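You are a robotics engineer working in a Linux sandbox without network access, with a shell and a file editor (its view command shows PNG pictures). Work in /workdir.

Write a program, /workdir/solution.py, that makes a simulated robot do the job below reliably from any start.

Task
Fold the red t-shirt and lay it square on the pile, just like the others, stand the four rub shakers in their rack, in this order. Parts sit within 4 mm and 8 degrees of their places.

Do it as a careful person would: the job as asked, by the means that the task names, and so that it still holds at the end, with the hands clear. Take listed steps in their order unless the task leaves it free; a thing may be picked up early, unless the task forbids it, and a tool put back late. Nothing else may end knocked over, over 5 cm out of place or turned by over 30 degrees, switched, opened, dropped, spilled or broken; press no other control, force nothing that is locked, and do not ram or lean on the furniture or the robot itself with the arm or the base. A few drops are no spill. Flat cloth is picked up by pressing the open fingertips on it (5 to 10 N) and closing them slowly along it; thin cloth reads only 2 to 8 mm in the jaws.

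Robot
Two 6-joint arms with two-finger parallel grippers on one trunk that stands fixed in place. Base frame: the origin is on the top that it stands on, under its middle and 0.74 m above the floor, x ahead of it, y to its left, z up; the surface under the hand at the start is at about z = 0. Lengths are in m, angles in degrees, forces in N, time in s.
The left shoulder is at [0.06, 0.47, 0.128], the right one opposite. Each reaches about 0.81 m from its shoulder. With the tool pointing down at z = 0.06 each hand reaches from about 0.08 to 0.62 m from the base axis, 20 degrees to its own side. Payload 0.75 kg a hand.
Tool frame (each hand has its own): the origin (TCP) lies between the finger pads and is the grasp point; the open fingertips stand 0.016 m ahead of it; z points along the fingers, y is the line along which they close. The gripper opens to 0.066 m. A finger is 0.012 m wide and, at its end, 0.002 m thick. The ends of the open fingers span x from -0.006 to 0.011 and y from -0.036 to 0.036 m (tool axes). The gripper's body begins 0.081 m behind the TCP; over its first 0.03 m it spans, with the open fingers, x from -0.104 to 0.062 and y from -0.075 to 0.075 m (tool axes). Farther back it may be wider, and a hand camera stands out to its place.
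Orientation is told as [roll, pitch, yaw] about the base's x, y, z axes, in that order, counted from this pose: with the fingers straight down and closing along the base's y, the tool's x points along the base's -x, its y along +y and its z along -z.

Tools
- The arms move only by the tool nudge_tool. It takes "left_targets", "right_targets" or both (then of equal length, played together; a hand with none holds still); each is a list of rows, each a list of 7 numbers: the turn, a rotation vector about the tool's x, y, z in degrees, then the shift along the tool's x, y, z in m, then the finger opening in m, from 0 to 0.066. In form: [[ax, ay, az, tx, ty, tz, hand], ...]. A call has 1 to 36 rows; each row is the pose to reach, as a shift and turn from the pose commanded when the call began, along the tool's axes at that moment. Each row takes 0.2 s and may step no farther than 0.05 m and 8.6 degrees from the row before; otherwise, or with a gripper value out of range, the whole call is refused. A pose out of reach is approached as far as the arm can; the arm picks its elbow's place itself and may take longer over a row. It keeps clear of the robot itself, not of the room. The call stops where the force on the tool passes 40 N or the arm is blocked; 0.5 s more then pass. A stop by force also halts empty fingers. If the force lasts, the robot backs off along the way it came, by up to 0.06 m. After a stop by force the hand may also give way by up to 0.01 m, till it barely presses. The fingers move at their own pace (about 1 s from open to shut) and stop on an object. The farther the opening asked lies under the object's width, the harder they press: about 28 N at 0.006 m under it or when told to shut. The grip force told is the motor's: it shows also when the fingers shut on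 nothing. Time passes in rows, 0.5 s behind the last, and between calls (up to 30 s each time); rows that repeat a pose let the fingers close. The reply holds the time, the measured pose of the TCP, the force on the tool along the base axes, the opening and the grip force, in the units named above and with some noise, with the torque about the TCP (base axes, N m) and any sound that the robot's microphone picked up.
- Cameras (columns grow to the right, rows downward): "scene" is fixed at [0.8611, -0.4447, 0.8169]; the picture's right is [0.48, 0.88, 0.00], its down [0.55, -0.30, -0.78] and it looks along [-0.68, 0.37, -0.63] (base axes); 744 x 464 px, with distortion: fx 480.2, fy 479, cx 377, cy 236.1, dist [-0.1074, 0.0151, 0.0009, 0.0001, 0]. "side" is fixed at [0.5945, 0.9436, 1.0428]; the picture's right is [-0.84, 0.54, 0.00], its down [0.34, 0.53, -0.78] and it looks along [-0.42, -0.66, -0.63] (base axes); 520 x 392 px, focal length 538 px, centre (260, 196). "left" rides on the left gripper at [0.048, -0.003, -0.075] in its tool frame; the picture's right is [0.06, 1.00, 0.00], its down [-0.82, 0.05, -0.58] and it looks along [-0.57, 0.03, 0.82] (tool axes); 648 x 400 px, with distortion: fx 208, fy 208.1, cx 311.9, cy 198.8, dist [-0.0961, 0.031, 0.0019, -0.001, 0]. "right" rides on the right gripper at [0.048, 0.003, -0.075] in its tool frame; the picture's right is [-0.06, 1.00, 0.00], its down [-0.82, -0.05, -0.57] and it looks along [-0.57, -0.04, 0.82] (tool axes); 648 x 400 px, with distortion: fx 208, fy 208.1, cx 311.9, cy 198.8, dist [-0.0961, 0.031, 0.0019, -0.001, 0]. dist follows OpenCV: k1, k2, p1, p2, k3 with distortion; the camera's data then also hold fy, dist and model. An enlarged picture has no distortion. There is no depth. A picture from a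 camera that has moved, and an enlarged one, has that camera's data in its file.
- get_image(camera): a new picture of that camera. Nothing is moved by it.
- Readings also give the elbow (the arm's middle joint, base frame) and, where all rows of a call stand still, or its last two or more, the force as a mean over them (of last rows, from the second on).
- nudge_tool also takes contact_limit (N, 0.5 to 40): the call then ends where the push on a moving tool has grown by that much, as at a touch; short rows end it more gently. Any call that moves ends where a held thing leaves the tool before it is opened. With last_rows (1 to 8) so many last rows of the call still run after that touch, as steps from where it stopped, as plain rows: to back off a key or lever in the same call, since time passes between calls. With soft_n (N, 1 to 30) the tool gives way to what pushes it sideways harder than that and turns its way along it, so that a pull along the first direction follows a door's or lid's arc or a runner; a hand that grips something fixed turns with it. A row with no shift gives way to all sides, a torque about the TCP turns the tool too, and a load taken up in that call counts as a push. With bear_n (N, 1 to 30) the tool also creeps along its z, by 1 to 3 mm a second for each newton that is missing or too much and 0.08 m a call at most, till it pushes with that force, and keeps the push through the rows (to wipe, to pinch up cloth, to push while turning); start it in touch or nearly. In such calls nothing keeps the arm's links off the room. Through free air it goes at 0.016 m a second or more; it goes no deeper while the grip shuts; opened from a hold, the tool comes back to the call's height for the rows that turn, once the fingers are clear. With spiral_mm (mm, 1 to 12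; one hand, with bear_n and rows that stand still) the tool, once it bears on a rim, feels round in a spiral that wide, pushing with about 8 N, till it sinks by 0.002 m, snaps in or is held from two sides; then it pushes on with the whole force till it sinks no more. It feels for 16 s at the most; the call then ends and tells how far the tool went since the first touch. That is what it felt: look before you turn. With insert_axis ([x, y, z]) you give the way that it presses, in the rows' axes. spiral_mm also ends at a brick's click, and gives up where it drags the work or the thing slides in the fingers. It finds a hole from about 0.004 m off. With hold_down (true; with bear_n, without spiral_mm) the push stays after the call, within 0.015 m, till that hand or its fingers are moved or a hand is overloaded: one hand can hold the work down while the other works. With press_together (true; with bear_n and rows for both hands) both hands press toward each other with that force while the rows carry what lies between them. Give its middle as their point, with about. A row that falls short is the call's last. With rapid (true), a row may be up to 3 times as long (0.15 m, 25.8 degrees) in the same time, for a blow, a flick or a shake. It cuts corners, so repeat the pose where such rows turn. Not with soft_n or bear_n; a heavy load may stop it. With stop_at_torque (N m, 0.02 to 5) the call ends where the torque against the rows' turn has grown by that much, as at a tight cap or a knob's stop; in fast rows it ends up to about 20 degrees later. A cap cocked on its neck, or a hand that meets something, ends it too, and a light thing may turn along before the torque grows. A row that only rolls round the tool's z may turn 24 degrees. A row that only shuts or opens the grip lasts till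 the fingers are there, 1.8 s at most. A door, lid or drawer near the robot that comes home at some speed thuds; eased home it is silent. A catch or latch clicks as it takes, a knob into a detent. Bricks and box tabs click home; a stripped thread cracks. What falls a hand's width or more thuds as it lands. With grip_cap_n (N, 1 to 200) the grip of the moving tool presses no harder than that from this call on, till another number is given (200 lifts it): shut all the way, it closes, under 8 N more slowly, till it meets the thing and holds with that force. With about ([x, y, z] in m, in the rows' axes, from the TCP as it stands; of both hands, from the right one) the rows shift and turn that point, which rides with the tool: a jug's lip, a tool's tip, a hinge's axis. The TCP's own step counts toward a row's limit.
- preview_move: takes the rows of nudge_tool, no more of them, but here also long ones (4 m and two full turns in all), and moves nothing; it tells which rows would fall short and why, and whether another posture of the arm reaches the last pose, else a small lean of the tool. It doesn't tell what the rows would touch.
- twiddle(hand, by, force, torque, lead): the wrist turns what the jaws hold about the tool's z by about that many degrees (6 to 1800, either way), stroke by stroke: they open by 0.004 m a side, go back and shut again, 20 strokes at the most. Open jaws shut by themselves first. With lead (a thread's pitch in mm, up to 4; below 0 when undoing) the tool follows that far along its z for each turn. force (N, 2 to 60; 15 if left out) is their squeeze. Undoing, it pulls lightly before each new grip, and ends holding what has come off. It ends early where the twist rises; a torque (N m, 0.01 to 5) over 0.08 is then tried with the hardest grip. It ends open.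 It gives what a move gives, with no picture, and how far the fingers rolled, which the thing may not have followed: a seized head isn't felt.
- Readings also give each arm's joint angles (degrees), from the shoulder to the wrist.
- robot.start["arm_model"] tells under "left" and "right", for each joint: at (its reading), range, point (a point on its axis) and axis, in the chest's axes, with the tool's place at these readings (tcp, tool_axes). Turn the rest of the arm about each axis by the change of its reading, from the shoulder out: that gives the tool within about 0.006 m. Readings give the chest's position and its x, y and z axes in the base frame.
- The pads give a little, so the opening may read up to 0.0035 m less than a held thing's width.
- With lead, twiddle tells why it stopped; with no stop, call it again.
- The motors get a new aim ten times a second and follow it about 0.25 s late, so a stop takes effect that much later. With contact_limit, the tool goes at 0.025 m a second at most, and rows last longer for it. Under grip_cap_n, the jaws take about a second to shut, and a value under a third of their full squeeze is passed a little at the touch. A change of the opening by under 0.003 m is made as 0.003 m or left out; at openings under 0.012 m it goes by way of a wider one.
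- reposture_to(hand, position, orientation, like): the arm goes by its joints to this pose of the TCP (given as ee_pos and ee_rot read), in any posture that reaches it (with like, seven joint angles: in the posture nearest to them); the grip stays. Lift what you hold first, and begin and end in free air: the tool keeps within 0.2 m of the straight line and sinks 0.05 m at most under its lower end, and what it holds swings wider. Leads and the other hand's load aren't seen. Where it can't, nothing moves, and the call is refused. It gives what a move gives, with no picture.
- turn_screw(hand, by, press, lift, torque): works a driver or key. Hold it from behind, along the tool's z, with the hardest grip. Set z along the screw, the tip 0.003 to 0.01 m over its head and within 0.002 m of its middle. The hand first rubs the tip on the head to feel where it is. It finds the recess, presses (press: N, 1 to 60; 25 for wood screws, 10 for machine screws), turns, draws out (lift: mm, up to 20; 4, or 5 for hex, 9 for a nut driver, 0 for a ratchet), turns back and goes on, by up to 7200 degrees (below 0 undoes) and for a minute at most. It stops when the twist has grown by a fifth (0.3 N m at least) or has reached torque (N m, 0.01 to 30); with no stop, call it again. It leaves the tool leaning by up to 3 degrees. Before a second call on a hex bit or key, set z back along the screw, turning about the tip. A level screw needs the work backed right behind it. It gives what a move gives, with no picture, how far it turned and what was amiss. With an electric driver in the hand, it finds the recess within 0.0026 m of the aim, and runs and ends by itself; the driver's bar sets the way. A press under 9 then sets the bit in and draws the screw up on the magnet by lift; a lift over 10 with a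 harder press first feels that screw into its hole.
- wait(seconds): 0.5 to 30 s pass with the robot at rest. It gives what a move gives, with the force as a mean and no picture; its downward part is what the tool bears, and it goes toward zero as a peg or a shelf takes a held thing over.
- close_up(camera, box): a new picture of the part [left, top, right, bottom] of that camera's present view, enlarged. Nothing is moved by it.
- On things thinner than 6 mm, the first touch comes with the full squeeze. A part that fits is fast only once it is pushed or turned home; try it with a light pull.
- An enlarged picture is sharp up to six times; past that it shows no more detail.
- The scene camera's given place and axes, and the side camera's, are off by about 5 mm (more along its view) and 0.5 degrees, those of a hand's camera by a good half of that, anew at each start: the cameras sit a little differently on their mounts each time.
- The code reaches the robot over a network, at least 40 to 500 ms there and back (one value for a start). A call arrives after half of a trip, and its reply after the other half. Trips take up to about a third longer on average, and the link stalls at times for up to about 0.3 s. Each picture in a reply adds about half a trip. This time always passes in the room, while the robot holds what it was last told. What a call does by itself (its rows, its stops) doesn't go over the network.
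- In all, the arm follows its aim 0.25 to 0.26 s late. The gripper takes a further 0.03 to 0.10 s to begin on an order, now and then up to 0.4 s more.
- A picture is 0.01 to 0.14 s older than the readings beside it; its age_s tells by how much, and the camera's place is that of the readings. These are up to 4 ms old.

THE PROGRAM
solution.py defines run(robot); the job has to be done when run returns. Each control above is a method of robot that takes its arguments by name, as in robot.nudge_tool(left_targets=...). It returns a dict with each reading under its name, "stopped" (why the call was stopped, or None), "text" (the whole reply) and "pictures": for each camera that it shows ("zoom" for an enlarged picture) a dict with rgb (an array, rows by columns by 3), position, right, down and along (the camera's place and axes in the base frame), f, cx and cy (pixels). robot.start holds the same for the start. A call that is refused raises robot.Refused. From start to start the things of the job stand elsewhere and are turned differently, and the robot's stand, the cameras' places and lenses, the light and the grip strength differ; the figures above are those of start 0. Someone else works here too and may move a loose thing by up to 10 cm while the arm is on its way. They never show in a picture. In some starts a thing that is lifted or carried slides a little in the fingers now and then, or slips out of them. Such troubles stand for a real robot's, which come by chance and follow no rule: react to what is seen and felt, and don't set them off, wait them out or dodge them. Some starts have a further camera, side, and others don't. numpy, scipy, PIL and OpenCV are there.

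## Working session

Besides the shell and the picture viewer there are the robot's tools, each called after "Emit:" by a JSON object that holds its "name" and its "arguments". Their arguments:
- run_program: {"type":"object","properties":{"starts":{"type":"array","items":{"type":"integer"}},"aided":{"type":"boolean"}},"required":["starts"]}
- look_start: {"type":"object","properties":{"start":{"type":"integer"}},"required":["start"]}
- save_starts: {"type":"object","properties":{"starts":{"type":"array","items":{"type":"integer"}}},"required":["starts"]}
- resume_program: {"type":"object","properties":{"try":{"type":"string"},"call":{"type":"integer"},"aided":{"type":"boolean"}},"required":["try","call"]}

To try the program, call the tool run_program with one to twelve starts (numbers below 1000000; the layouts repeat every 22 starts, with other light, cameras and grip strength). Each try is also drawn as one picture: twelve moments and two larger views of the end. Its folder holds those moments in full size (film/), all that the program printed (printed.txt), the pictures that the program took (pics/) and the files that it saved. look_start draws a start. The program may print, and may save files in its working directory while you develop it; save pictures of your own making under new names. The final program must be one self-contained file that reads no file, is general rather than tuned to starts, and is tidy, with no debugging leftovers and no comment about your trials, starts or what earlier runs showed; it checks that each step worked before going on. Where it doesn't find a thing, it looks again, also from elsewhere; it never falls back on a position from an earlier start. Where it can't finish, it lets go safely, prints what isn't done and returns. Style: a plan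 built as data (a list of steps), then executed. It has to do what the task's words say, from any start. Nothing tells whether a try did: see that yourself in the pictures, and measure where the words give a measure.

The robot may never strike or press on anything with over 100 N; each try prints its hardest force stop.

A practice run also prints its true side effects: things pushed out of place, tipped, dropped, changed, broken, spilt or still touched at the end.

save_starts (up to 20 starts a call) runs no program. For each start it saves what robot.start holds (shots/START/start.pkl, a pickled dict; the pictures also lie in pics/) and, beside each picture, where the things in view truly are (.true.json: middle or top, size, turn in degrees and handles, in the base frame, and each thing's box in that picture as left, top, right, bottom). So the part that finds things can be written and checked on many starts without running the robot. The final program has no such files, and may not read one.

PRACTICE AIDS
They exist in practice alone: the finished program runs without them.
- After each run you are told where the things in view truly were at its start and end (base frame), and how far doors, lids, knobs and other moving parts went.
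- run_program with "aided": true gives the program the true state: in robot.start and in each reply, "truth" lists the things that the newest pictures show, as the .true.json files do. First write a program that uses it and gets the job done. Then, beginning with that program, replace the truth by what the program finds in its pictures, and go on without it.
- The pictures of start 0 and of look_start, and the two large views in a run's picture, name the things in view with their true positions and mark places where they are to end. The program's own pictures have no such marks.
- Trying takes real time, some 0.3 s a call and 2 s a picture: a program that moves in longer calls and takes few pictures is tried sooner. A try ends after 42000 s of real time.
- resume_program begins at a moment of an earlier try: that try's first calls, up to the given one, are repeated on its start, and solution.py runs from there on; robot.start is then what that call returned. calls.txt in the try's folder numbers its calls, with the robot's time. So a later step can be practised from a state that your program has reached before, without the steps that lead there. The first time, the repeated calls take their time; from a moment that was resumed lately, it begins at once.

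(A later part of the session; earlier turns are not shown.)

```bash
cd /workdir/dev; cat a_geom.py b_arm.py
```

```text
"""Fold the t-shirt onto the pile, then stand the four rub shakers in their rack.

Lengths are in metres and angles in degrees, except joint angles, which are in
radians. A pose is a 4x4 matrix in the base frame. A "true" pose is a reading
corrected by the arm's error model, which is fitted from pictures at the outset.
"""
from dataclasses import dataclass
from itertools import takewhile

import cv2
import numpy as np
from scipy.spatial.transform import Rotation

X, Y, Z = np.eye(3)
HANDS = ("left", "right")
SIDE = {"left": 1, "right": -1}
FINGERS_DOWN = np.diag([-1.0, 1.0, -1.0])
FINGERTIP = 0.016          # the fingertips stand this far ahead of the TCP
WIDE_OPEN = 0.066
TRAVEL_HEIGHT = 0.17       # an empty hand clears everything on the table


class Trouble(Exception):
    """A step cannot be finished."""


class Mishap(Trouble):
    """Something is not as expected, but a fresh look and another try may put it right."""


# ---------------------------------------------------------------- geometry

def unit(vector):
    return np.asarray(vector, float) / (np.linalg.norm(vector) + 1e-12)


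def turn(axis, degrees):
    return Rotation.from_rotvec(np.asarray(axis, float) * np.radians(degrees)).as_matrix()


def turn_between(first, second):
    """Rotation vector, in the first pose's axes, that leads to the second pose."""
    return Rotation.from_matrix(first[:3, :3].T @ second[:3, :3]).as_rotvec(degrees=True)


def heading(degrees):
    return turn(Z, degrees) @ X


def bearing(vector):
    return float(np.degrees(np.arctan2(vector[1], vector[0])))


def wrap(degrees):
    return (degrees + 180.0) % 360.0 - 180.0


def at_height(point, height):
    return np.array([point[0], point[1], height])


def pose(position, rotation):
    matrix = np.eye(4)
    matrix[:3, :3], matrix[:3, 3] = rotation, position
    return matrix


def shifted(matrix, shift):
    return pose(matrix[:3, 3] + shift, matrix[:3, :3])


def blend(first, second, share):
    rotation = first[:3, :3] @ turn(turn_between(first, second), share)
    return pose(first[:3, 3] + share * (second[:3, 3] - first[:3, 3]), rotation)


def pointing_down(yaw, lean=0.0, toward=0.0):
    """Tool rotation with the fingers leaning from straight down toward a bearing."""
    return turn(heading(toward - 90.0), lean) @ turn(Z, yaw) @ FINGERS_DOWN


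def tip_pose(tip, rotation):
    return pose(tip - FINGERTIP * rotation[:, 2], rotation)


def tip_of(matrix):
    return matrix[:3, 3] + FINGERTIP * matrix[:3, 2]


@dataclass
class Frame:
    """A place and direction on the table: u runs along the bearing, v to its left."""
    origin: np.ndarray
    yaw: float

    def point(self, u, v, z=0.0):
        return at_height(self.origin, z) + turn(Z, self.yaw) @ [u, v, 0.0]

    def local(self, points):
        return (np.asarray(points)[..., :2] - self.origin[:2]) @ turn(Z, self.yaw)[:2, :2]

    def world(self, points, z=0.0):
        flat = np.asarray(points) @ turn(Z, self.yaw)[:2, :2].T + self.origin[:2]
        return np.concatenate([flat, np.full(flat.shape[:-1] + (1,), z)], -1)


# ---------------------------------------------------------------- one arm

class Arm:
    """Kinematics of one arm, with its sag, its friction and the error of its readings.

    The joints are: swing about the vertical, dip of the upper arm, bend of the
    elbow, roll of the forearm, pitch of the wrist and spin of the tool.
    """

    AXES = (Z, Y, Y, X, Y, X)
    TOOL = np.array([[0.0, 0.0, 1.0], [0.0, 1.0, 0.0], [-1.0, 0.0, 0.0]])
    CLEAR_SIGHT = unit([-0.11, 0.0, 0.99])                    # middle of what the fingers don't hide
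    LOWEST = np.radians([-150, -175, 22, -100, 12, -168])
    HIGHEST = np.radians([150, -11, 162, 100, 120, 168])
    SAG = np.radians([0, 0.085, 0.16, 0.9, 0.3, 0])           # per N m of gravity
    FRICTION = np.radians([0.23, 0.42, 0.48, 0.1, 0.1, 0.3])
    # Spread of: joint offsets, flex under gravity, camera shift, camera turn.
    ERROR_SPREAD = np.r_[np.radians([1.5, 1.5, 1.5, 3.5, 2.5, 2.5, 0.1, 0.15, 0.6, 0.5]),
                         [0.0022] * 3, np.radians([0.25] * 3)]

    def __init__(self, model, chest):
        points = np.array(model["point"])
        self.shoulder = points[1] + chest
        self.upper = np.linalg.norm(points[3] - points[1])
        self.fore = np.linalg.norm(points[5] - points[3])
        self.hand = np.linalg.norm(np.array(model["tcp"]) - points[5])
        self.error = np.zeros(len(self.ERROR_SPREAD))
        self.mount = None            # told pose of the hand camera in the tool's frame
        self.read = None             # last reading of the TCP
        self.sent = None             # pose that the motors were last told, in readings' terms
        self.aim = None              # true pose that the arm was last sent to
        self.lag = np.zeros(6)       # side of its friction band that each joint is on
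        self.grip = WIDE_OPEN

    def chain(self, joints):
        """Point and axis of each joint, and the pose of the TCP."""
        place, rotation, points, axes = self.shoulder, np.eye(3), [], []
        for axis, angle, link in zip(self.AXES, joints, (0, self.upper, self.fore, 0, 0, self.hand)):
            points.append(place)
            axes.append(rotation @ axis)
            rotation = rotation @ cv2.Rodrigues(axis * angle)[0]
            place = place + link * rotation[:, 0]
        return np.array(points), np.array(axes), pose(place, rotation @ self.TOOL)

    def joints(self, target):
        """Joint angles, elbow up, for a pose; the arm is stretched if it is too far."""
        wrist = target[:3, 3] - self.hand * target[:3, 2] - self.shoulder
        span = np.linalg.norm(wrist)
        cosine = (span ** 2 - self.upper ** 2 - self.fore ** 2) / (2 * self.upper * self.fore)
        bend = np.arccos(np.clip(cosine, -1, 1))
        swing = np.arctan2(wrist[1], wrist[0])
        dip = -np.arcsin(wrist[2] / span) - np.arctan2(self.fore * np.sin(bend),
                                                        self.upper + self.fore * np.cos(bend))
        forearm = turn(Z, np.degrees(swing)) @ turn(Y, np.degrees(dip + bend))
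        rest = forearm.T @ target[:3, :3] @ self.TOOL.T
        return np.array([swing, dip, bend, np.arctan2(rest[1, 0], -rest[2, 0]),
                         np.arccos(np.clip(rest[0, 0], -1, 1)), np.arctan2(rest[0, 1], rest[0, 2])])

    def gravity(self, joints):
        """Rough torque of the arm's weight about each joint."""
        points, axes, tool = self.chain(joints)
        weights = ((7.8, (points[1] + points[2]) / 2, 1), (6.9, (points[2] + points[4]) / 2, 2),
                   (2.0, points[4], 4), (6.9, (tool @ [-0.015, 0, -0.11, 1])[:3], 5))
        torque = np.zeros(6)
        for weight, centre, last in weights:
            lever = centre - points[:last + 1]
            torque[:last + 1] += weight * (lever[:, 0] * axes[:last + 1, 1] - lever[:, 1] * axes[:last + 1, 0])
        return torque

    def misreading(self, joints, error=None):
        error = self.error if error is None else error
        return error[:6] + np.r_[0, error[6:10], 0] * self.gravity(joints)

    def true_pose(self, read=None, error=None):
        joints = self.joints(self.read if read is None else read)
        return self.chain(joints + self.misreading(joints, error))[2]

    def true_camera(self, told, error=None):
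        """True pose of the hand camera, given the pose that came with its picture."""
        error = self.error if error is None else error
        mount = pose(self.mount[:3, 3] + error[10:13], cv2.Rodrigues(error[13:])[0] @ self.mount[:3, :3])
        return self.true_pose(told @ np.linalg.inv(self.mount), error) @ mount

    def motor_joints(self, target):
        """Joint angles that the motors must be told to bring the TCP to a true pose."""
        joints = self.joints(target)
        return joints - self.misreading(joints) - self.SAG * self.gravity(joints)

    def reaches(self, target):
        true, told = self.joints(target), self.motor_joints(target)
        return bool(true[2] > self.LOWEST[2] and (told > self.LOWEST).all() and (told < self.HIGHEST).all())

    def outward(self, point):
        return bearing(point - self.shoulder)

    def distance(self, point):
        return float(np.linalg.norm((point - self.shoulder)[:2]))

    def upright(self, tip, rotation):
        """Fingertip pose, leaning outward no more than it takes to be within reach."""
        for lean in np.arange(0.0, 50.0, 1.0):
            target = tip_pose(tip, turn(heading(self.outward(tip) - 90.0), lean) @ rotation)
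            if self.reaches(target):
                return target
        raise Trouble(f"the place {np.round(tip, 2)} is out of reach")

    def level_jaws(self, tip, rotation):
        """Fingertip pose within reach, leaning only about the line along which the fingers close."""
        way = np.sign(np.cross(rotation[:, 1], rotation[:, 2]) @ heading(self.outward(tip)))
        for lean in np.arange(0.0, 50.0, 1.0):
            target = tip_pose(tip, rotation @ turn(Y, way * lean))
            if self.reaches(target) and self.reaches(shifted(target, 0.02 * Z)):
                return target
        raise Trouble(f"the place {np.round(tip, 2)} is out of reach")

    def viewpoint(self, target, distance, rotation):
        """Pose from which the hand camera sees a point past the fingers, leaning as reach demands."""
        for lean in np.arange(0.0, 60.0, 2.0):
            leaning = turn(heading(self.outward(target) - 90.0), lean) @ rotation
            place = pose(target - leaning @ (distance * self.CLEAR_SIGHT + self.mount[:3, 3]), leaning)
            if self.reaches(place):
                return place
        raise Trouble(f"the place {np.round(target, 2)} cannot be looked at")


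# ---------------------------------------------------------------- the robot

class Rig:
    """The robot's controls, in true base-frame poses."""

    ROWS_PER_CALL = 36
    ROW_TURN = 7.0

    def __init__(self, robot):
        self.robot = robot
        start = robot.start
        self.arms = {hand: Arm(start["arm_model"][hand], np.array(start["chest position"]))
                     for hand in HANDS}
        self.fixed_cameras = [name for name in start["pictures"] if name not in HANDS]
        self.note(start)
        for hand, arm in self.arms.items():
            arm.mount = np.linalg.inv(arm.read) @ View(start["pictures"][hand]).told
            self.resume_from_reading(hand)

    def note(self, reply):
        self.reply = reply
        for hand, arm in self.arms.items():
            rotation = Rotation.from_euler("xyz", reply[hand + "_ee_rot"], degrees=True).as_matrix()
            arm.read = pose(reply[hand + "_ee_pos"], rotation @ FINGERS_DOWN)

    def opening(self, hand):
        return self.reply[hand + "_gripper_width"]

    def where(self, hand):
        return self.arms[hand].true_pose()

    def nearer_hand(self, point):
        return min(HANDS, key=lambda hand: self.arms[hand].distance(point))

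    def look(self, camera):
        picture = self.robot.get_image(camera=camera)["pictures"][camera]
        return View(picture, self.arms.get(camera))

    def wait(self, seconds):
        self.note(self.robot.wait(seconds=seconds))

    def play(self, rows, **options):
        """Play rows of (true pose, opening) for each hand; False if the robot stopped early."""
        orders = {hand: self._orders(self.arms[hand], rows[hand]) for hand in rows}
        total = len(next(iter(rows.values())))
        done = 0
        while done < total:
            count = min(self._rows_that_fit(self.arms[hand], orders[hand][done:]) for hand in rows)
            targets = {hand + "_targets": [self._row(self.arms[hand], *order)
                                           for order in orders[hand][done:done + count]] for hand in rows}
            self.note(self.robot.nudge_tool(**targets, **options))
            done += count
            fell_short = any("out of reach" in key for key in self.reply)
            for hand in rows:
                arm = self.arms[hand]
                (arm.sent, arm.grip), arm.aim = orders[hand][done - 1], rows[hand][done - 1][0]
                if self.reply["stopped"] or fell_short:
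                    self.resume_from_reading(hand)
            if self.reply["stopped"] or fell_short:
                return False
        return True

    @staticmethod
    def _orders(arm, rows):
        """Motor poses for rows of true poses, each joint led by its friction."""
        orders, before = [], arm.motor_joints(arm.aim)
        for target, grip in rows:
            joints = arm.motor_joints(target)
            arm.lag = np.clip(arm.lag + (joints - before) / np.radians(0.15), -1, 1)
            orders.append((arm.chain(joints + arm.lag * arm.FRICTION)[2], grip))
            before = joints
        return orders

    def _rows_that_fit(self, arm, orders):
        for count, (target, _) in enumerate(orders[:self.ROWS_PER_CALL]):
            if np.linalg.norm(turn_between(arm.sent, target)) > 160:
                return count
        return min(len(orders), self.ROWS_PER_CALL)

    @staticmethod
    def _row(arm, target, grip):
        shift = arm.sent[:3, :3].T @ (target[:3, 3] - arm.sent[:3, 3])
        return [*turn_between(arm.sent, target).tolist(), *shift.tolist(), float(grip)]

    def resume_from_reading(self, hand):
        """Take the arm's reading as its aim, after the robot has changed the aim by itself."""
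        arm = self.arms[hand]
        arm.aim = arm.true_pose()
        arm.sent = arm.chain(arm.motor_joints(arm.aim) + arm.lag * arm.FRICTION)[2]

    def rows(self, start, waypoints, step):
        """Rows for each hand along straight lines through waypoints of (pose, opening)."""
        rows = {hand: [] for hand in waypoints}
        before = dict(start)
        for leg in zip(*waypoints.values()):
            after = dict(zip(waypoints, leg))
            count = max(max(np.linalg.norm(after[hand][0][:3, 3] - before[hand][0][:3, 3]) / step,
                            np.linalg.norm(turn_between(before[hand][0], after[hand][0])) / self.ROW_TURN, 1)
                        for hand in rows)
            for share in np.linspace(0, 1, int(np.ceil(count)) + 1)[1:]:
                for hand in rows:
                    (first, was), (second, grip) = before[hand], after[hand]
                    rows[hand].append((blend(first, second, share), was + share * (grip - was)))
            before = after
        return rows

    def follow(self, paths, step=0.03, grip=None, **options):
        """Move hands together along straight lines through their lists of poses."""
        for hand in paths:
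            self.resume_from_reading(hand)
        start = {hand: (self.arms[hand].aim, self.arms[hand].grip) for hand in paths}
        waypoints = {hand: [(target, self.arms[hand].grip if grip is None else grip) for target in path]
                     for hand, path in paths.items()}
        return self.play(self.rows(start, waypoints, step), **options)

    def set_grip(self, hands, openings, **options):
        """Keep the hands still while their fingers go through a list of openings."""
        return self.play({hand: [(self.arms[hand].aim, grip) for grip in openings] for hand in hands}, **options)

    def settle(self, targets, tolerance=0.002, tries=3):
        """Correct what friction has left between the hands and their target poses."""
        for _ in range(tries):
            off = {hand: [target] for hand, target in targets.items()
                   if np.linalg.norm(self.where(hand)[:3, 3] - target[:3, 3]) > tolerance
                   or np.linalg.norm(turn_between(self.where(hand), target)) > 1.2}
            if not off:
                return
            self.follow(off, step=0.01)

    def travel(self, targets, height=TRAVEL_HEIGHT, grip=None):
        """Rise to a clear height, swing over by the joints and come down to the target poses."""
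        paths = {}
        for hand, target in targets.items():
            arm = self.arms[hand]
            first, last = (self._raised(arm, end, height) for end in (arm.true_pose(), target))
            over = np.linspace(arm.joints(first), arm.joints(last), 25)
            paths[hand] = [arm.true_pose()] + [arm.chain(joints)[2] for joints in over] + [target]
        paths = {hand: self.even_steps(path) for hand, path in paths.items()}
        longest = max(map(len, paths.values()))
        paths = {hand: path + path[-1:] * (longest - len(path)) for hand, path in paths.items()}
        if not self.follow(paths, step=0.04, grip=grip):
            raise Trouble(f"a move was cut short: {self.reply['stopped'] or 'out of reach'}")

    def rest(self, *hands):
        """Take hands up and back, each in front of its own shoulder."""
        self.travel({hand: pose(at_height(self.arms[hand].shoulder + 0.25 * X, 0.3), FINGERS_DOWN) for hand in hands},
                    grip=WIDE_OPEN)

    @staticmethod
    def _raised(arm, start, height):
        tip = tip_of(start)
        return start if tip[2] >= height else arm.upright(at_height(tip, height), start[:3, :3])

    def even_steps(self, path):
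        """The same path, in as few poses as the limits of a row allow."""
        effort = np.cumsum([0] + [max(np.linalg.norm(b[:3, 3] - a[:3, 3]) / 0.036,
                                      np.linalg.norm(turn_between(a, b)) / (self.ROW_TURN - 0.3), 1e-6)
                                  for a, b in zip(path, path[1:])])
        marks = np.interp(np.linspace(0, effort[-1], int(effort[-1]) + 2)[1:], effort, np.arange(len(path)))
        legs = np.minimum(marks.astype(int), len(path) - 2)
        return [blend(path[leg], path[leg + 1], mark - leg) for leg, mark in zip(legs, marks)]
```

```bash
cd /workdir/dev; cat c_view.py d_cal.py e_cloth.py
```

```text
# ---------------------------------------------------------------- pictures

class View:
    """One picture with its camera, and its colours measured against the table's."""

    def __init__(self, picture, arm=None):
        self.arm = arm
        self.rgb = np.asarray(picture["rgb"])
        axes = np.array([picture["right"], picture["down"], picture["along"]], float).T
        self.told = pose(picture["position"], Rotation.from_matrix(axes).as_matrix())
        self.focal = np.array([picture["f"], picture.get("fy") or picture["f"]], float)
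        self.centre = np.array([picture["cx"], picture["cy"]], float) - 0.5
        self.lens = np.array(picture.get("dist") if picture.get("dist") is not None else np.zeros(5), float)
        self.pose = arm.true_camera(self.told) if arm else self.told
        self.colour = cv2.GaussianBlur(self.rgb.astype(np.float32), (0, 0), 0.8) + 2
        relative = np.log(self.colour / self._table_colour())
        self.light = relative[..., 1]
        self.redness = relative[..., 0] - relative[..., 1]
        self.blueness = relative[..., 2] - relative[..., 1]
        self.kinds = np.stack([self.orange(), self.dark(), self.table(), self.red()], -1).astype(np.float32)

    def _table_colour(self):
        """The commonest bright, pale colour where the camera looks at the table's plane."""
        grid = np.stack(np.meshgrid(np.arange(-0.1, 0.5, 0.008), np.arange(-0.7, 0.7, 0.008), [0.0]), -1)
        seen = self.sample(self.colour, grid[:, :, 0]).reshape(-1, 3)
        seen = seen[np.isfinite(seen[:, 0])]
        for pixels in (seen, self.colour.reshape(-1, 3)[::17]):
            pale = pixels[(pixels[:, 0] < 1.28 * pixels[:, 1]) & (pixels[:, 1] > 75)]
            if len(pale) > 30:
                return np.median(pale[pale[:, 1] >= np.percentile(pale[:, 1], 35)], 0)
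        return np.array([165.0, 153.0, 132.0], np.float32)

    def project(self, points):
        """Pixels of base-frame points; far off the picture for points out of sight."""
        local = (np.asarray(points) - self.pose[:3, 3]) @ self.pose[:3, :3]
        x, y = np.moveaxis(local[..., :2] / np.maximum(local[..., 2:], 1e-4), -1, 0)
        k1, k2, p1, p2, k3 = self.lens
        square = np.minimum(x * x + y * y, 5.0)
        radial = 1 + square * (k1 + square * (k2 + square * k3))
        bent = np.stack([x * radial + 2 * p1 * x * y + p2 * (square + 2 * x * x),
                         y * radial + 2 * p2 * x * y + p1 * (square + 2 * y * y)], -1)
        return np.where((square < 5.0)[..., None], bent * self.focal + self.centre, -1e3)

    def rays(self, pixels):
        """Directions, in the camera's axes and of depth 1, through pixels."""
        bent = (np.asarray(pixels, float) - self.centre) / self.focal
        k1, k2, p1, p2, k3 = self.lens
        x, y = bent.T
        for _ in range(12):
            square = x * x + y * y
            radial = 1 + square * (k1 + square * (k2 + square * k3))
            x, y = ((bent[:, 0] - 2 * p1 * x * y - p2 * (square + 2 * x * x)) / radial,
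                    (bent[:, 1] - 2 * p2 * x * y - p1 * (square + 2 * y * y)) / radial)
        return np.stack([x, y, np.ones(len(x))], -1)

    def on_plane(self, rays, height):
        """Where rays meet a level plane, and at what depth."""
        directions = rays @ self.pose[:3, :3].T
        depth = (height - self.pose[2, 3]) / np.minimum(directions[:, 2], -0.02)
        return self.pose[:3, 3] + directions * depth[:, None], depth

    def sample(self, image, points):
        """Values of an image at a two-dimensional array of points; NaN out of sight."""
        pixels = self.project(points).astype(np.float32)
        return cv2.remap(np.asarray(image, np.float32), pixels[..., 0], pixels[..., 1], cv2.INTER_LINEAR,
                         borderMode=cv2.BORDER_CONSTANT, borderValue=(np.nan,) * 4)

    def red(self):
        return (self.redness > 0.33) & (self.blueness > -0.13) & (self.colour[..., 0] > 35)

    def brown(self):
        return (self.redness > 0.12) & (self.blueness < -0.05 - 0.13 * self.redness) & (self.light < -0.35)

    def orange(self):
        return self.brown() & (self.redness > 0.31)

    def yellow(self):
        return (self.redness > 0.05) & (self.blueness < -0.45) & (self.light > -0.3)

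    def dark(self):
        return (self.redness < 0.14) & (self.light < np.where(self.blueness > 0.07, -0.3, -0.6))

    def table(self):
        return (abs(self.redness) < 0.14) & (self.blueness > -0.15) & (self.light > -0.55) & ~self.dark()

    def outline(self, inside, contrast, outside):
        """Sub-pixel points where one region borders on another; the contrast is high inside."""
        inside = cv2.morphologyEx(inside.astype(np.uint8), cv2.MORPH_OPEN, np.ones((3, 3)))
        contours = [c[::2, 0] for c in cv2.findContours(inside, cv2.RETR_LIST, cv2.CHAIN_APPROX_NONE)[0]
                    if len(c) > 40]
        if not contours:
            return np.zeros((0, 2))
        points = np.vstack(contours)
        slope = np.gradient(cv2.GaussianBlur(inside.astype(np.float32), (0, 0), 1.5))
        normals = -np.stack([slope[axis][points[:, 1], points[:, 0]] for axis in (1, 0)], -1)
        normals /= np.linalg.norm(normals, axis=1, keepdims=True) + 1e-9
        across = (points[:, None] + np.arange(-4, 4.1, 0.5)[:, None] * normals[:, None]).astype(np.float32)
        profile, within, beyond = (cv2.remap(image.astype(np.float32), across[..., 0], across[..., 1], cv2.INTER_LINEAR)
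                                   for image in (contrast, inside, outside))
        drop = profile[:, :1] - profile[:, -1:]
        edge = 0.5 * np.clip((profile - profile[:, -1:]) / np.maximum(drop, 1e-3), 0, 1).sum(1) - 3.65
        good = (within[:, 0] > 0.9) & (beyond[:, -1] > 0.9) & (drop[:, 0] > 8)
        return (points + edge[:, None] * normals)[good]


# ---------------------------------------------------------------- the flat shirt, and calibration on it

# Half of the garment's pattern: u runs from the back of the neck to the hem, v across.
HALF_PATTERN = np.array([
    (-0.0015, 0.0), (-0.0025, 0.0147), (-0.0047, 0.0263), (-0.0083, 0.0377), (-0.0142, 0.0464),
    (-0.0149, 0.0513), (-0.0049, 0.0619), (0.0204, 0.1221), (0.0315, 0.1486), (0.0527, 0.189),
    (0.0842, 0.2408), (0.1695, 0.1868), (0.152, 0.1505), (0.3861, 0.1497)])
PATTERN = np.vstack([HALF_PATTERN, (HALF_PATTERN * [1, -1])[:0:-1]])
CLOTH_HEIGHT = 0.003


def to_outline(points, corners):
    """Signed distance of points from a polygon (positive outside), and its normals there."""
    sides = np.roll(corners, -1, 0) - corners
    normals = np.stack([-sides[:, 1], sides[:, 0]], -1) / np.linalg.norm(sides, axis=1, keepdims=True)
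    offsets = points[:, None] - corners
    offsets = offsets - np.clip((offsets * sides).sum(2) / (sides ** 2).sum(1), 0, 1)[..., None] * sides
    outward = (offsets * normals).sum(2)
    nearest = (np.linalg.norm(offsets, axis=2) - 1e-6 * abs(outward)).argmin(1)
    each = np.arange(len(points))
    return np.linalg.norm(offsets[each, nearest], axis=1) * np.sign(outward[each, nearest]), normals[nearest]


def rectangle(length, width):
    return np.array([(-1, -1), (-1, 1), (1, 1), (1, -1)]) * [length / 2, width / 2]


def spot(views, colour, corners, height, wanted=lambda points: 1.0):
    """Rough frame of a flat thing, by laying its outline over what has its colour; or None."""
    cell = 0.008
    xs, ys = np.arange(-0.1, 0.7, cell), np.arange(-0.7, 0.7, cell)
    grid = np.stack(np.meshgrid(xs, ys, [height], indexing="ij"), -1)[:, :, 0]
    votes = sum(np.nan_to_num(view.sample(1.0 * colour(view) - view.table(), grid)) * (0.4 if view.arm else 1.0)
                for view in views)
    votes = (np.clip(votes, -1, 1) * wanted(grid)).astype(np.float32)
    span = np.arange(-40, 41) * cell
    around = np.stack(np.meshgrid(span, span, indexing="ij"), -1)
    middle = (corners.min(0) + corners.max(0)) / 2
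    best = (0.0, None)
    for yaw in np.arange(-45.0, 46.0, 3.0):
        distance = to_outline(Frame(np.zeros(3), yaw).local(around).reshape(-1, 2) + middle, corners)[0]
        stencil = np.where(distance < 0, 1.0, np.where(distance < 0.04, -1.0, 0.0)).reshape(around.shape[:2])
        match = cv2.filter2D(votes, -1, stencil.astype(np.float32), borderType=cv2.BORDER_CONSTANT)
        row, column = np.unravel_index(match.argmax(), match.shape)
        if match[row, column] / abs(stencil).sum() > best[0]:
            origin = Frame(grid[row, column], yaw).point(*-middle)
            best = (match[row, column] / abs(stencil).sum(), Frame(origin, yaw))
    return best[1] if best[0] > 0.3 else None


def spot_shirt(views):
    return spot(views, View.red, PATTERN, CLOTH_HEIGHT)


def cloth_rays(view):
    """Rays through the points where red cloth borders on the table."""
    return view.rays(view.outline(view.red(), view.colour[..., 0] - view.colour[..., 1], view.table()))


def outline_misfit(view, rays, shirt):
    """Pixel distances of rays from the shirt's pattern, with their slopes in the camera's
    shift and turn and in the shirt's shift and turn."""
    points, depth = view.on_plane(rays, CLOTH_HEIGHT)
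    distance, normals = to_outline(shirt.local(points), PATTERN)
    normals = normals @ turn(Z, shirt.yaw)[:2, :2].T
    sight = points - view.pose[:3, 3]
    planes = np.c_[normals, -(sight[:, :2] * normals).sum(1) / sight[:, 2]]
    scale = view.focal[0] / depth / np.linalg.norm((planes @ view.pose[:3, :3])[:, :2], axis=1)
    lever = points - shirt.origin
    by_shirt = -np.c_[normals, lever[:, 0] * normals[:, 1] - lever[:, 1] * normals[:, 0]]
    misfit = (distance - 0.0012 * abs(planes[:, 2])) * scale
    return misfit, np.c_[planes, np.cross(sight, planes)] * scale[:, None], by_shirt * scale[:, None]


def camera_slopes(view):
    """How a hand camera shifts and turns with each term of its arm's error."""
    slopes = []
    for nudge in np.eye(len(view.arm.error)) * 1e-4:
        moved = view.arm.true_camera(view.told, view.arm.error + nudge)
        spin = Rotation.from_matrix(moved[:3, :3] @ view.pose[:3, :3].T).as_rotvec()
        slopes.append(np.r_[moved[:3, 3] - view.pose[:3, 3], spin] / 1e-4)
    return np.array(slopes).T


def calibrate(arms, views, shirt):
    """Fit both arms' errors and the shirt's frame to the shirt's outline in hand-camera views.

    Returns the frame and, for each arm, the share of outline points that fit.
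    """
    size = len(Arm.ERROR_SPREAD)
    prior = np.diag(1 / np.r_[np.tile(Arm.ERROR_SPREAD, len(arms)), 0.05, 0.05, 0.2] ** 2)
    wobble = np.diag(1 / np.r_[[0.0006] * 3, [np.radians(0.12)] * 3] ** 2)
    sightings = []
    for view in views:
        rays = cloth_rays(view)
        points, depth = view.on_plane(rays, CLOTH_HEIGHT)
        near = (to_outline(shirt.local(points), PATTERN)[0] < 0.03 + 0.15 * depth) & (depth < 0.75)
        sightings.append((view, rays[near], arms.index(view.arm), camera_slopes(view)))
    for reach in (25, 18, 12, 9, 6, 4, 3, 2, 1.5, 1, 1, 1):
        normal = prior.copy()
        pull = prior @ np.r_[np.concatenate([arm.error for arm in arms]), 0, 0, 0]
        fitting = [[] for _ in arms]
        for view, rays, index, slopes in sightings:
            misfit, by_camera, by_shirt = outline_misfit(view, rays, shirt)
            fitting[index].extend(abs(misfit) < 2.5)
            jacobian = np.zeros((len(rays), len(prior)))
            jacobian[:, index * size:(index + 1) * size], jacobian[:, -3:] = by_camera @ slopes, by_shirt
            weight = 0.1 / reach ** 2 / (1 + (misfit / reach) ** 2) ** 2
            # Each view may be off by a little play of its own, which is eliminated here.
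            coupling = jacobian.T @ (by_camera * weight[:, None])
            own = coupling @ np.linalg.inv(by_camera.T @ (by_camera * weight[:, None]) + wobble)
            normal += jacobian.T @ (jacobian * weight[:, None]) - own @ coupling.T
            pull += jacobian.T @ (weight * misfit) - own @ by_camera.T @ (weight * misfit)
        change = -np.linalg.solve(normal, pull)
        for index, arm in enumerate(arms):
            arm.error = arm.error + change[index * size:(index + 1) * size]
        shirt = Frame(shirt.origin + [change[-3], change[-2], 0], shirt.yaw + np.degrees(change[-1]))
        for view in views:
            view.pose = view.arm.true_camera(view.told)
    return shirt, [float(np.mean(fits)) if len(fits) > 200 else 0.0 for fits in fitting]


# ---------------------------------------------------------------- handling cloth

# Left hand's views of the flat shirt (the right's are mirrored): u, v, distance, yaw, lean, toward.
CALIBRATION_VIEWS = (
    (0.35, 0.00, 0.36, -120, 35, -80), (0.35, 0.16, 0.36, -60, 35, -140), (0.06, 0.11, 0.41, 0, 35, -90),
    (0.09, 0.00, 0.35, 0, 20, -60), (0.21, 0.14, 0.33, 10, 25, 10), (0.33, 0.08, 0.30, 30, 35, -160))


def look_from_both_sides(rig, frame, u, v, distance, yaw, lean, toward):
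    """A picture from each hand, each from its own side of a frame."""
    rig.travel({hand: rig.arms[hand].viewpoint(
        frame.point(u, side * v), distance, pointing_down(frame.yaw + side * yaw, lean, frame.yaw + side * toward))
        for hand, side in SIDE.items()})
    return [rig.look(hand) for hand in HANDS]


def cloth_outline(views, height):
    """Points of the base frame's plane where red cloth borders on the table."""
    points = []
    for view in views:
        seen, depth = view.on_plane(cloth_rays(view), height)
        points.append(seen[depth < 0.7, :2])
    return np.vstack(points)


def track(frame, points, corners, trusted):
    """Move a frame so that the trusted part of a polygon in it meets the outline points."""
    for reach in (0.03, 0.02, 0.012, 0.008, 0.005, 0.003, 0.002, 0.002):
        local = frame.local(points)
        local = local[trusted(local)]
        distance, normals = to_outline(local, corners)
        slopes = np.c_[normals, local[:, 0] * normals[:, 1] - local[:, 1] * normals[:, 0]]
        weighted = slopes / (1 + (distance[:, None] / reach) ** 2) ** 2
        u, v, yaw = np.linalg.solve(weighted.T @ slopes + np.diag([0.5, 0.5, 0.02]), weighted.T @ distance)
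        frame = Frame(frame.point(u, v), frame.yaw + np.degrees(yaw))
    return frame


def pinch(rig, targets, opening=0.03, press=7):
    """Press the open fingertips on the cloth and close them; True if each hand holds some."""
    hands = list(targets)
    above = {hand: shifted(target, 0.012 * Z) for hand, target in targets.items()}
    rig.travel(above, grip=opening)
    rig.settle(above)
    rig.follow({hand: [target] for hand, target in targets.items()}, step=0.006)
    bearing_down = dict(bear_n=press, insert_axis=(-targets[hands[0]][2, :3]).tolist())
    rig.set_grip(hands, [opening] * 4, **bearing_down)
    rig.set_grip(hands, [opening * 0.66, opening * 0.33, 0], **bearing_down)
    rig.follow({hand: [shifted(rig.where(hand), 0.018 * Z)] for hand in hands}, step=0.01)
    return all(rig.opening(hand) > 0.0008 for hand in hands)
```

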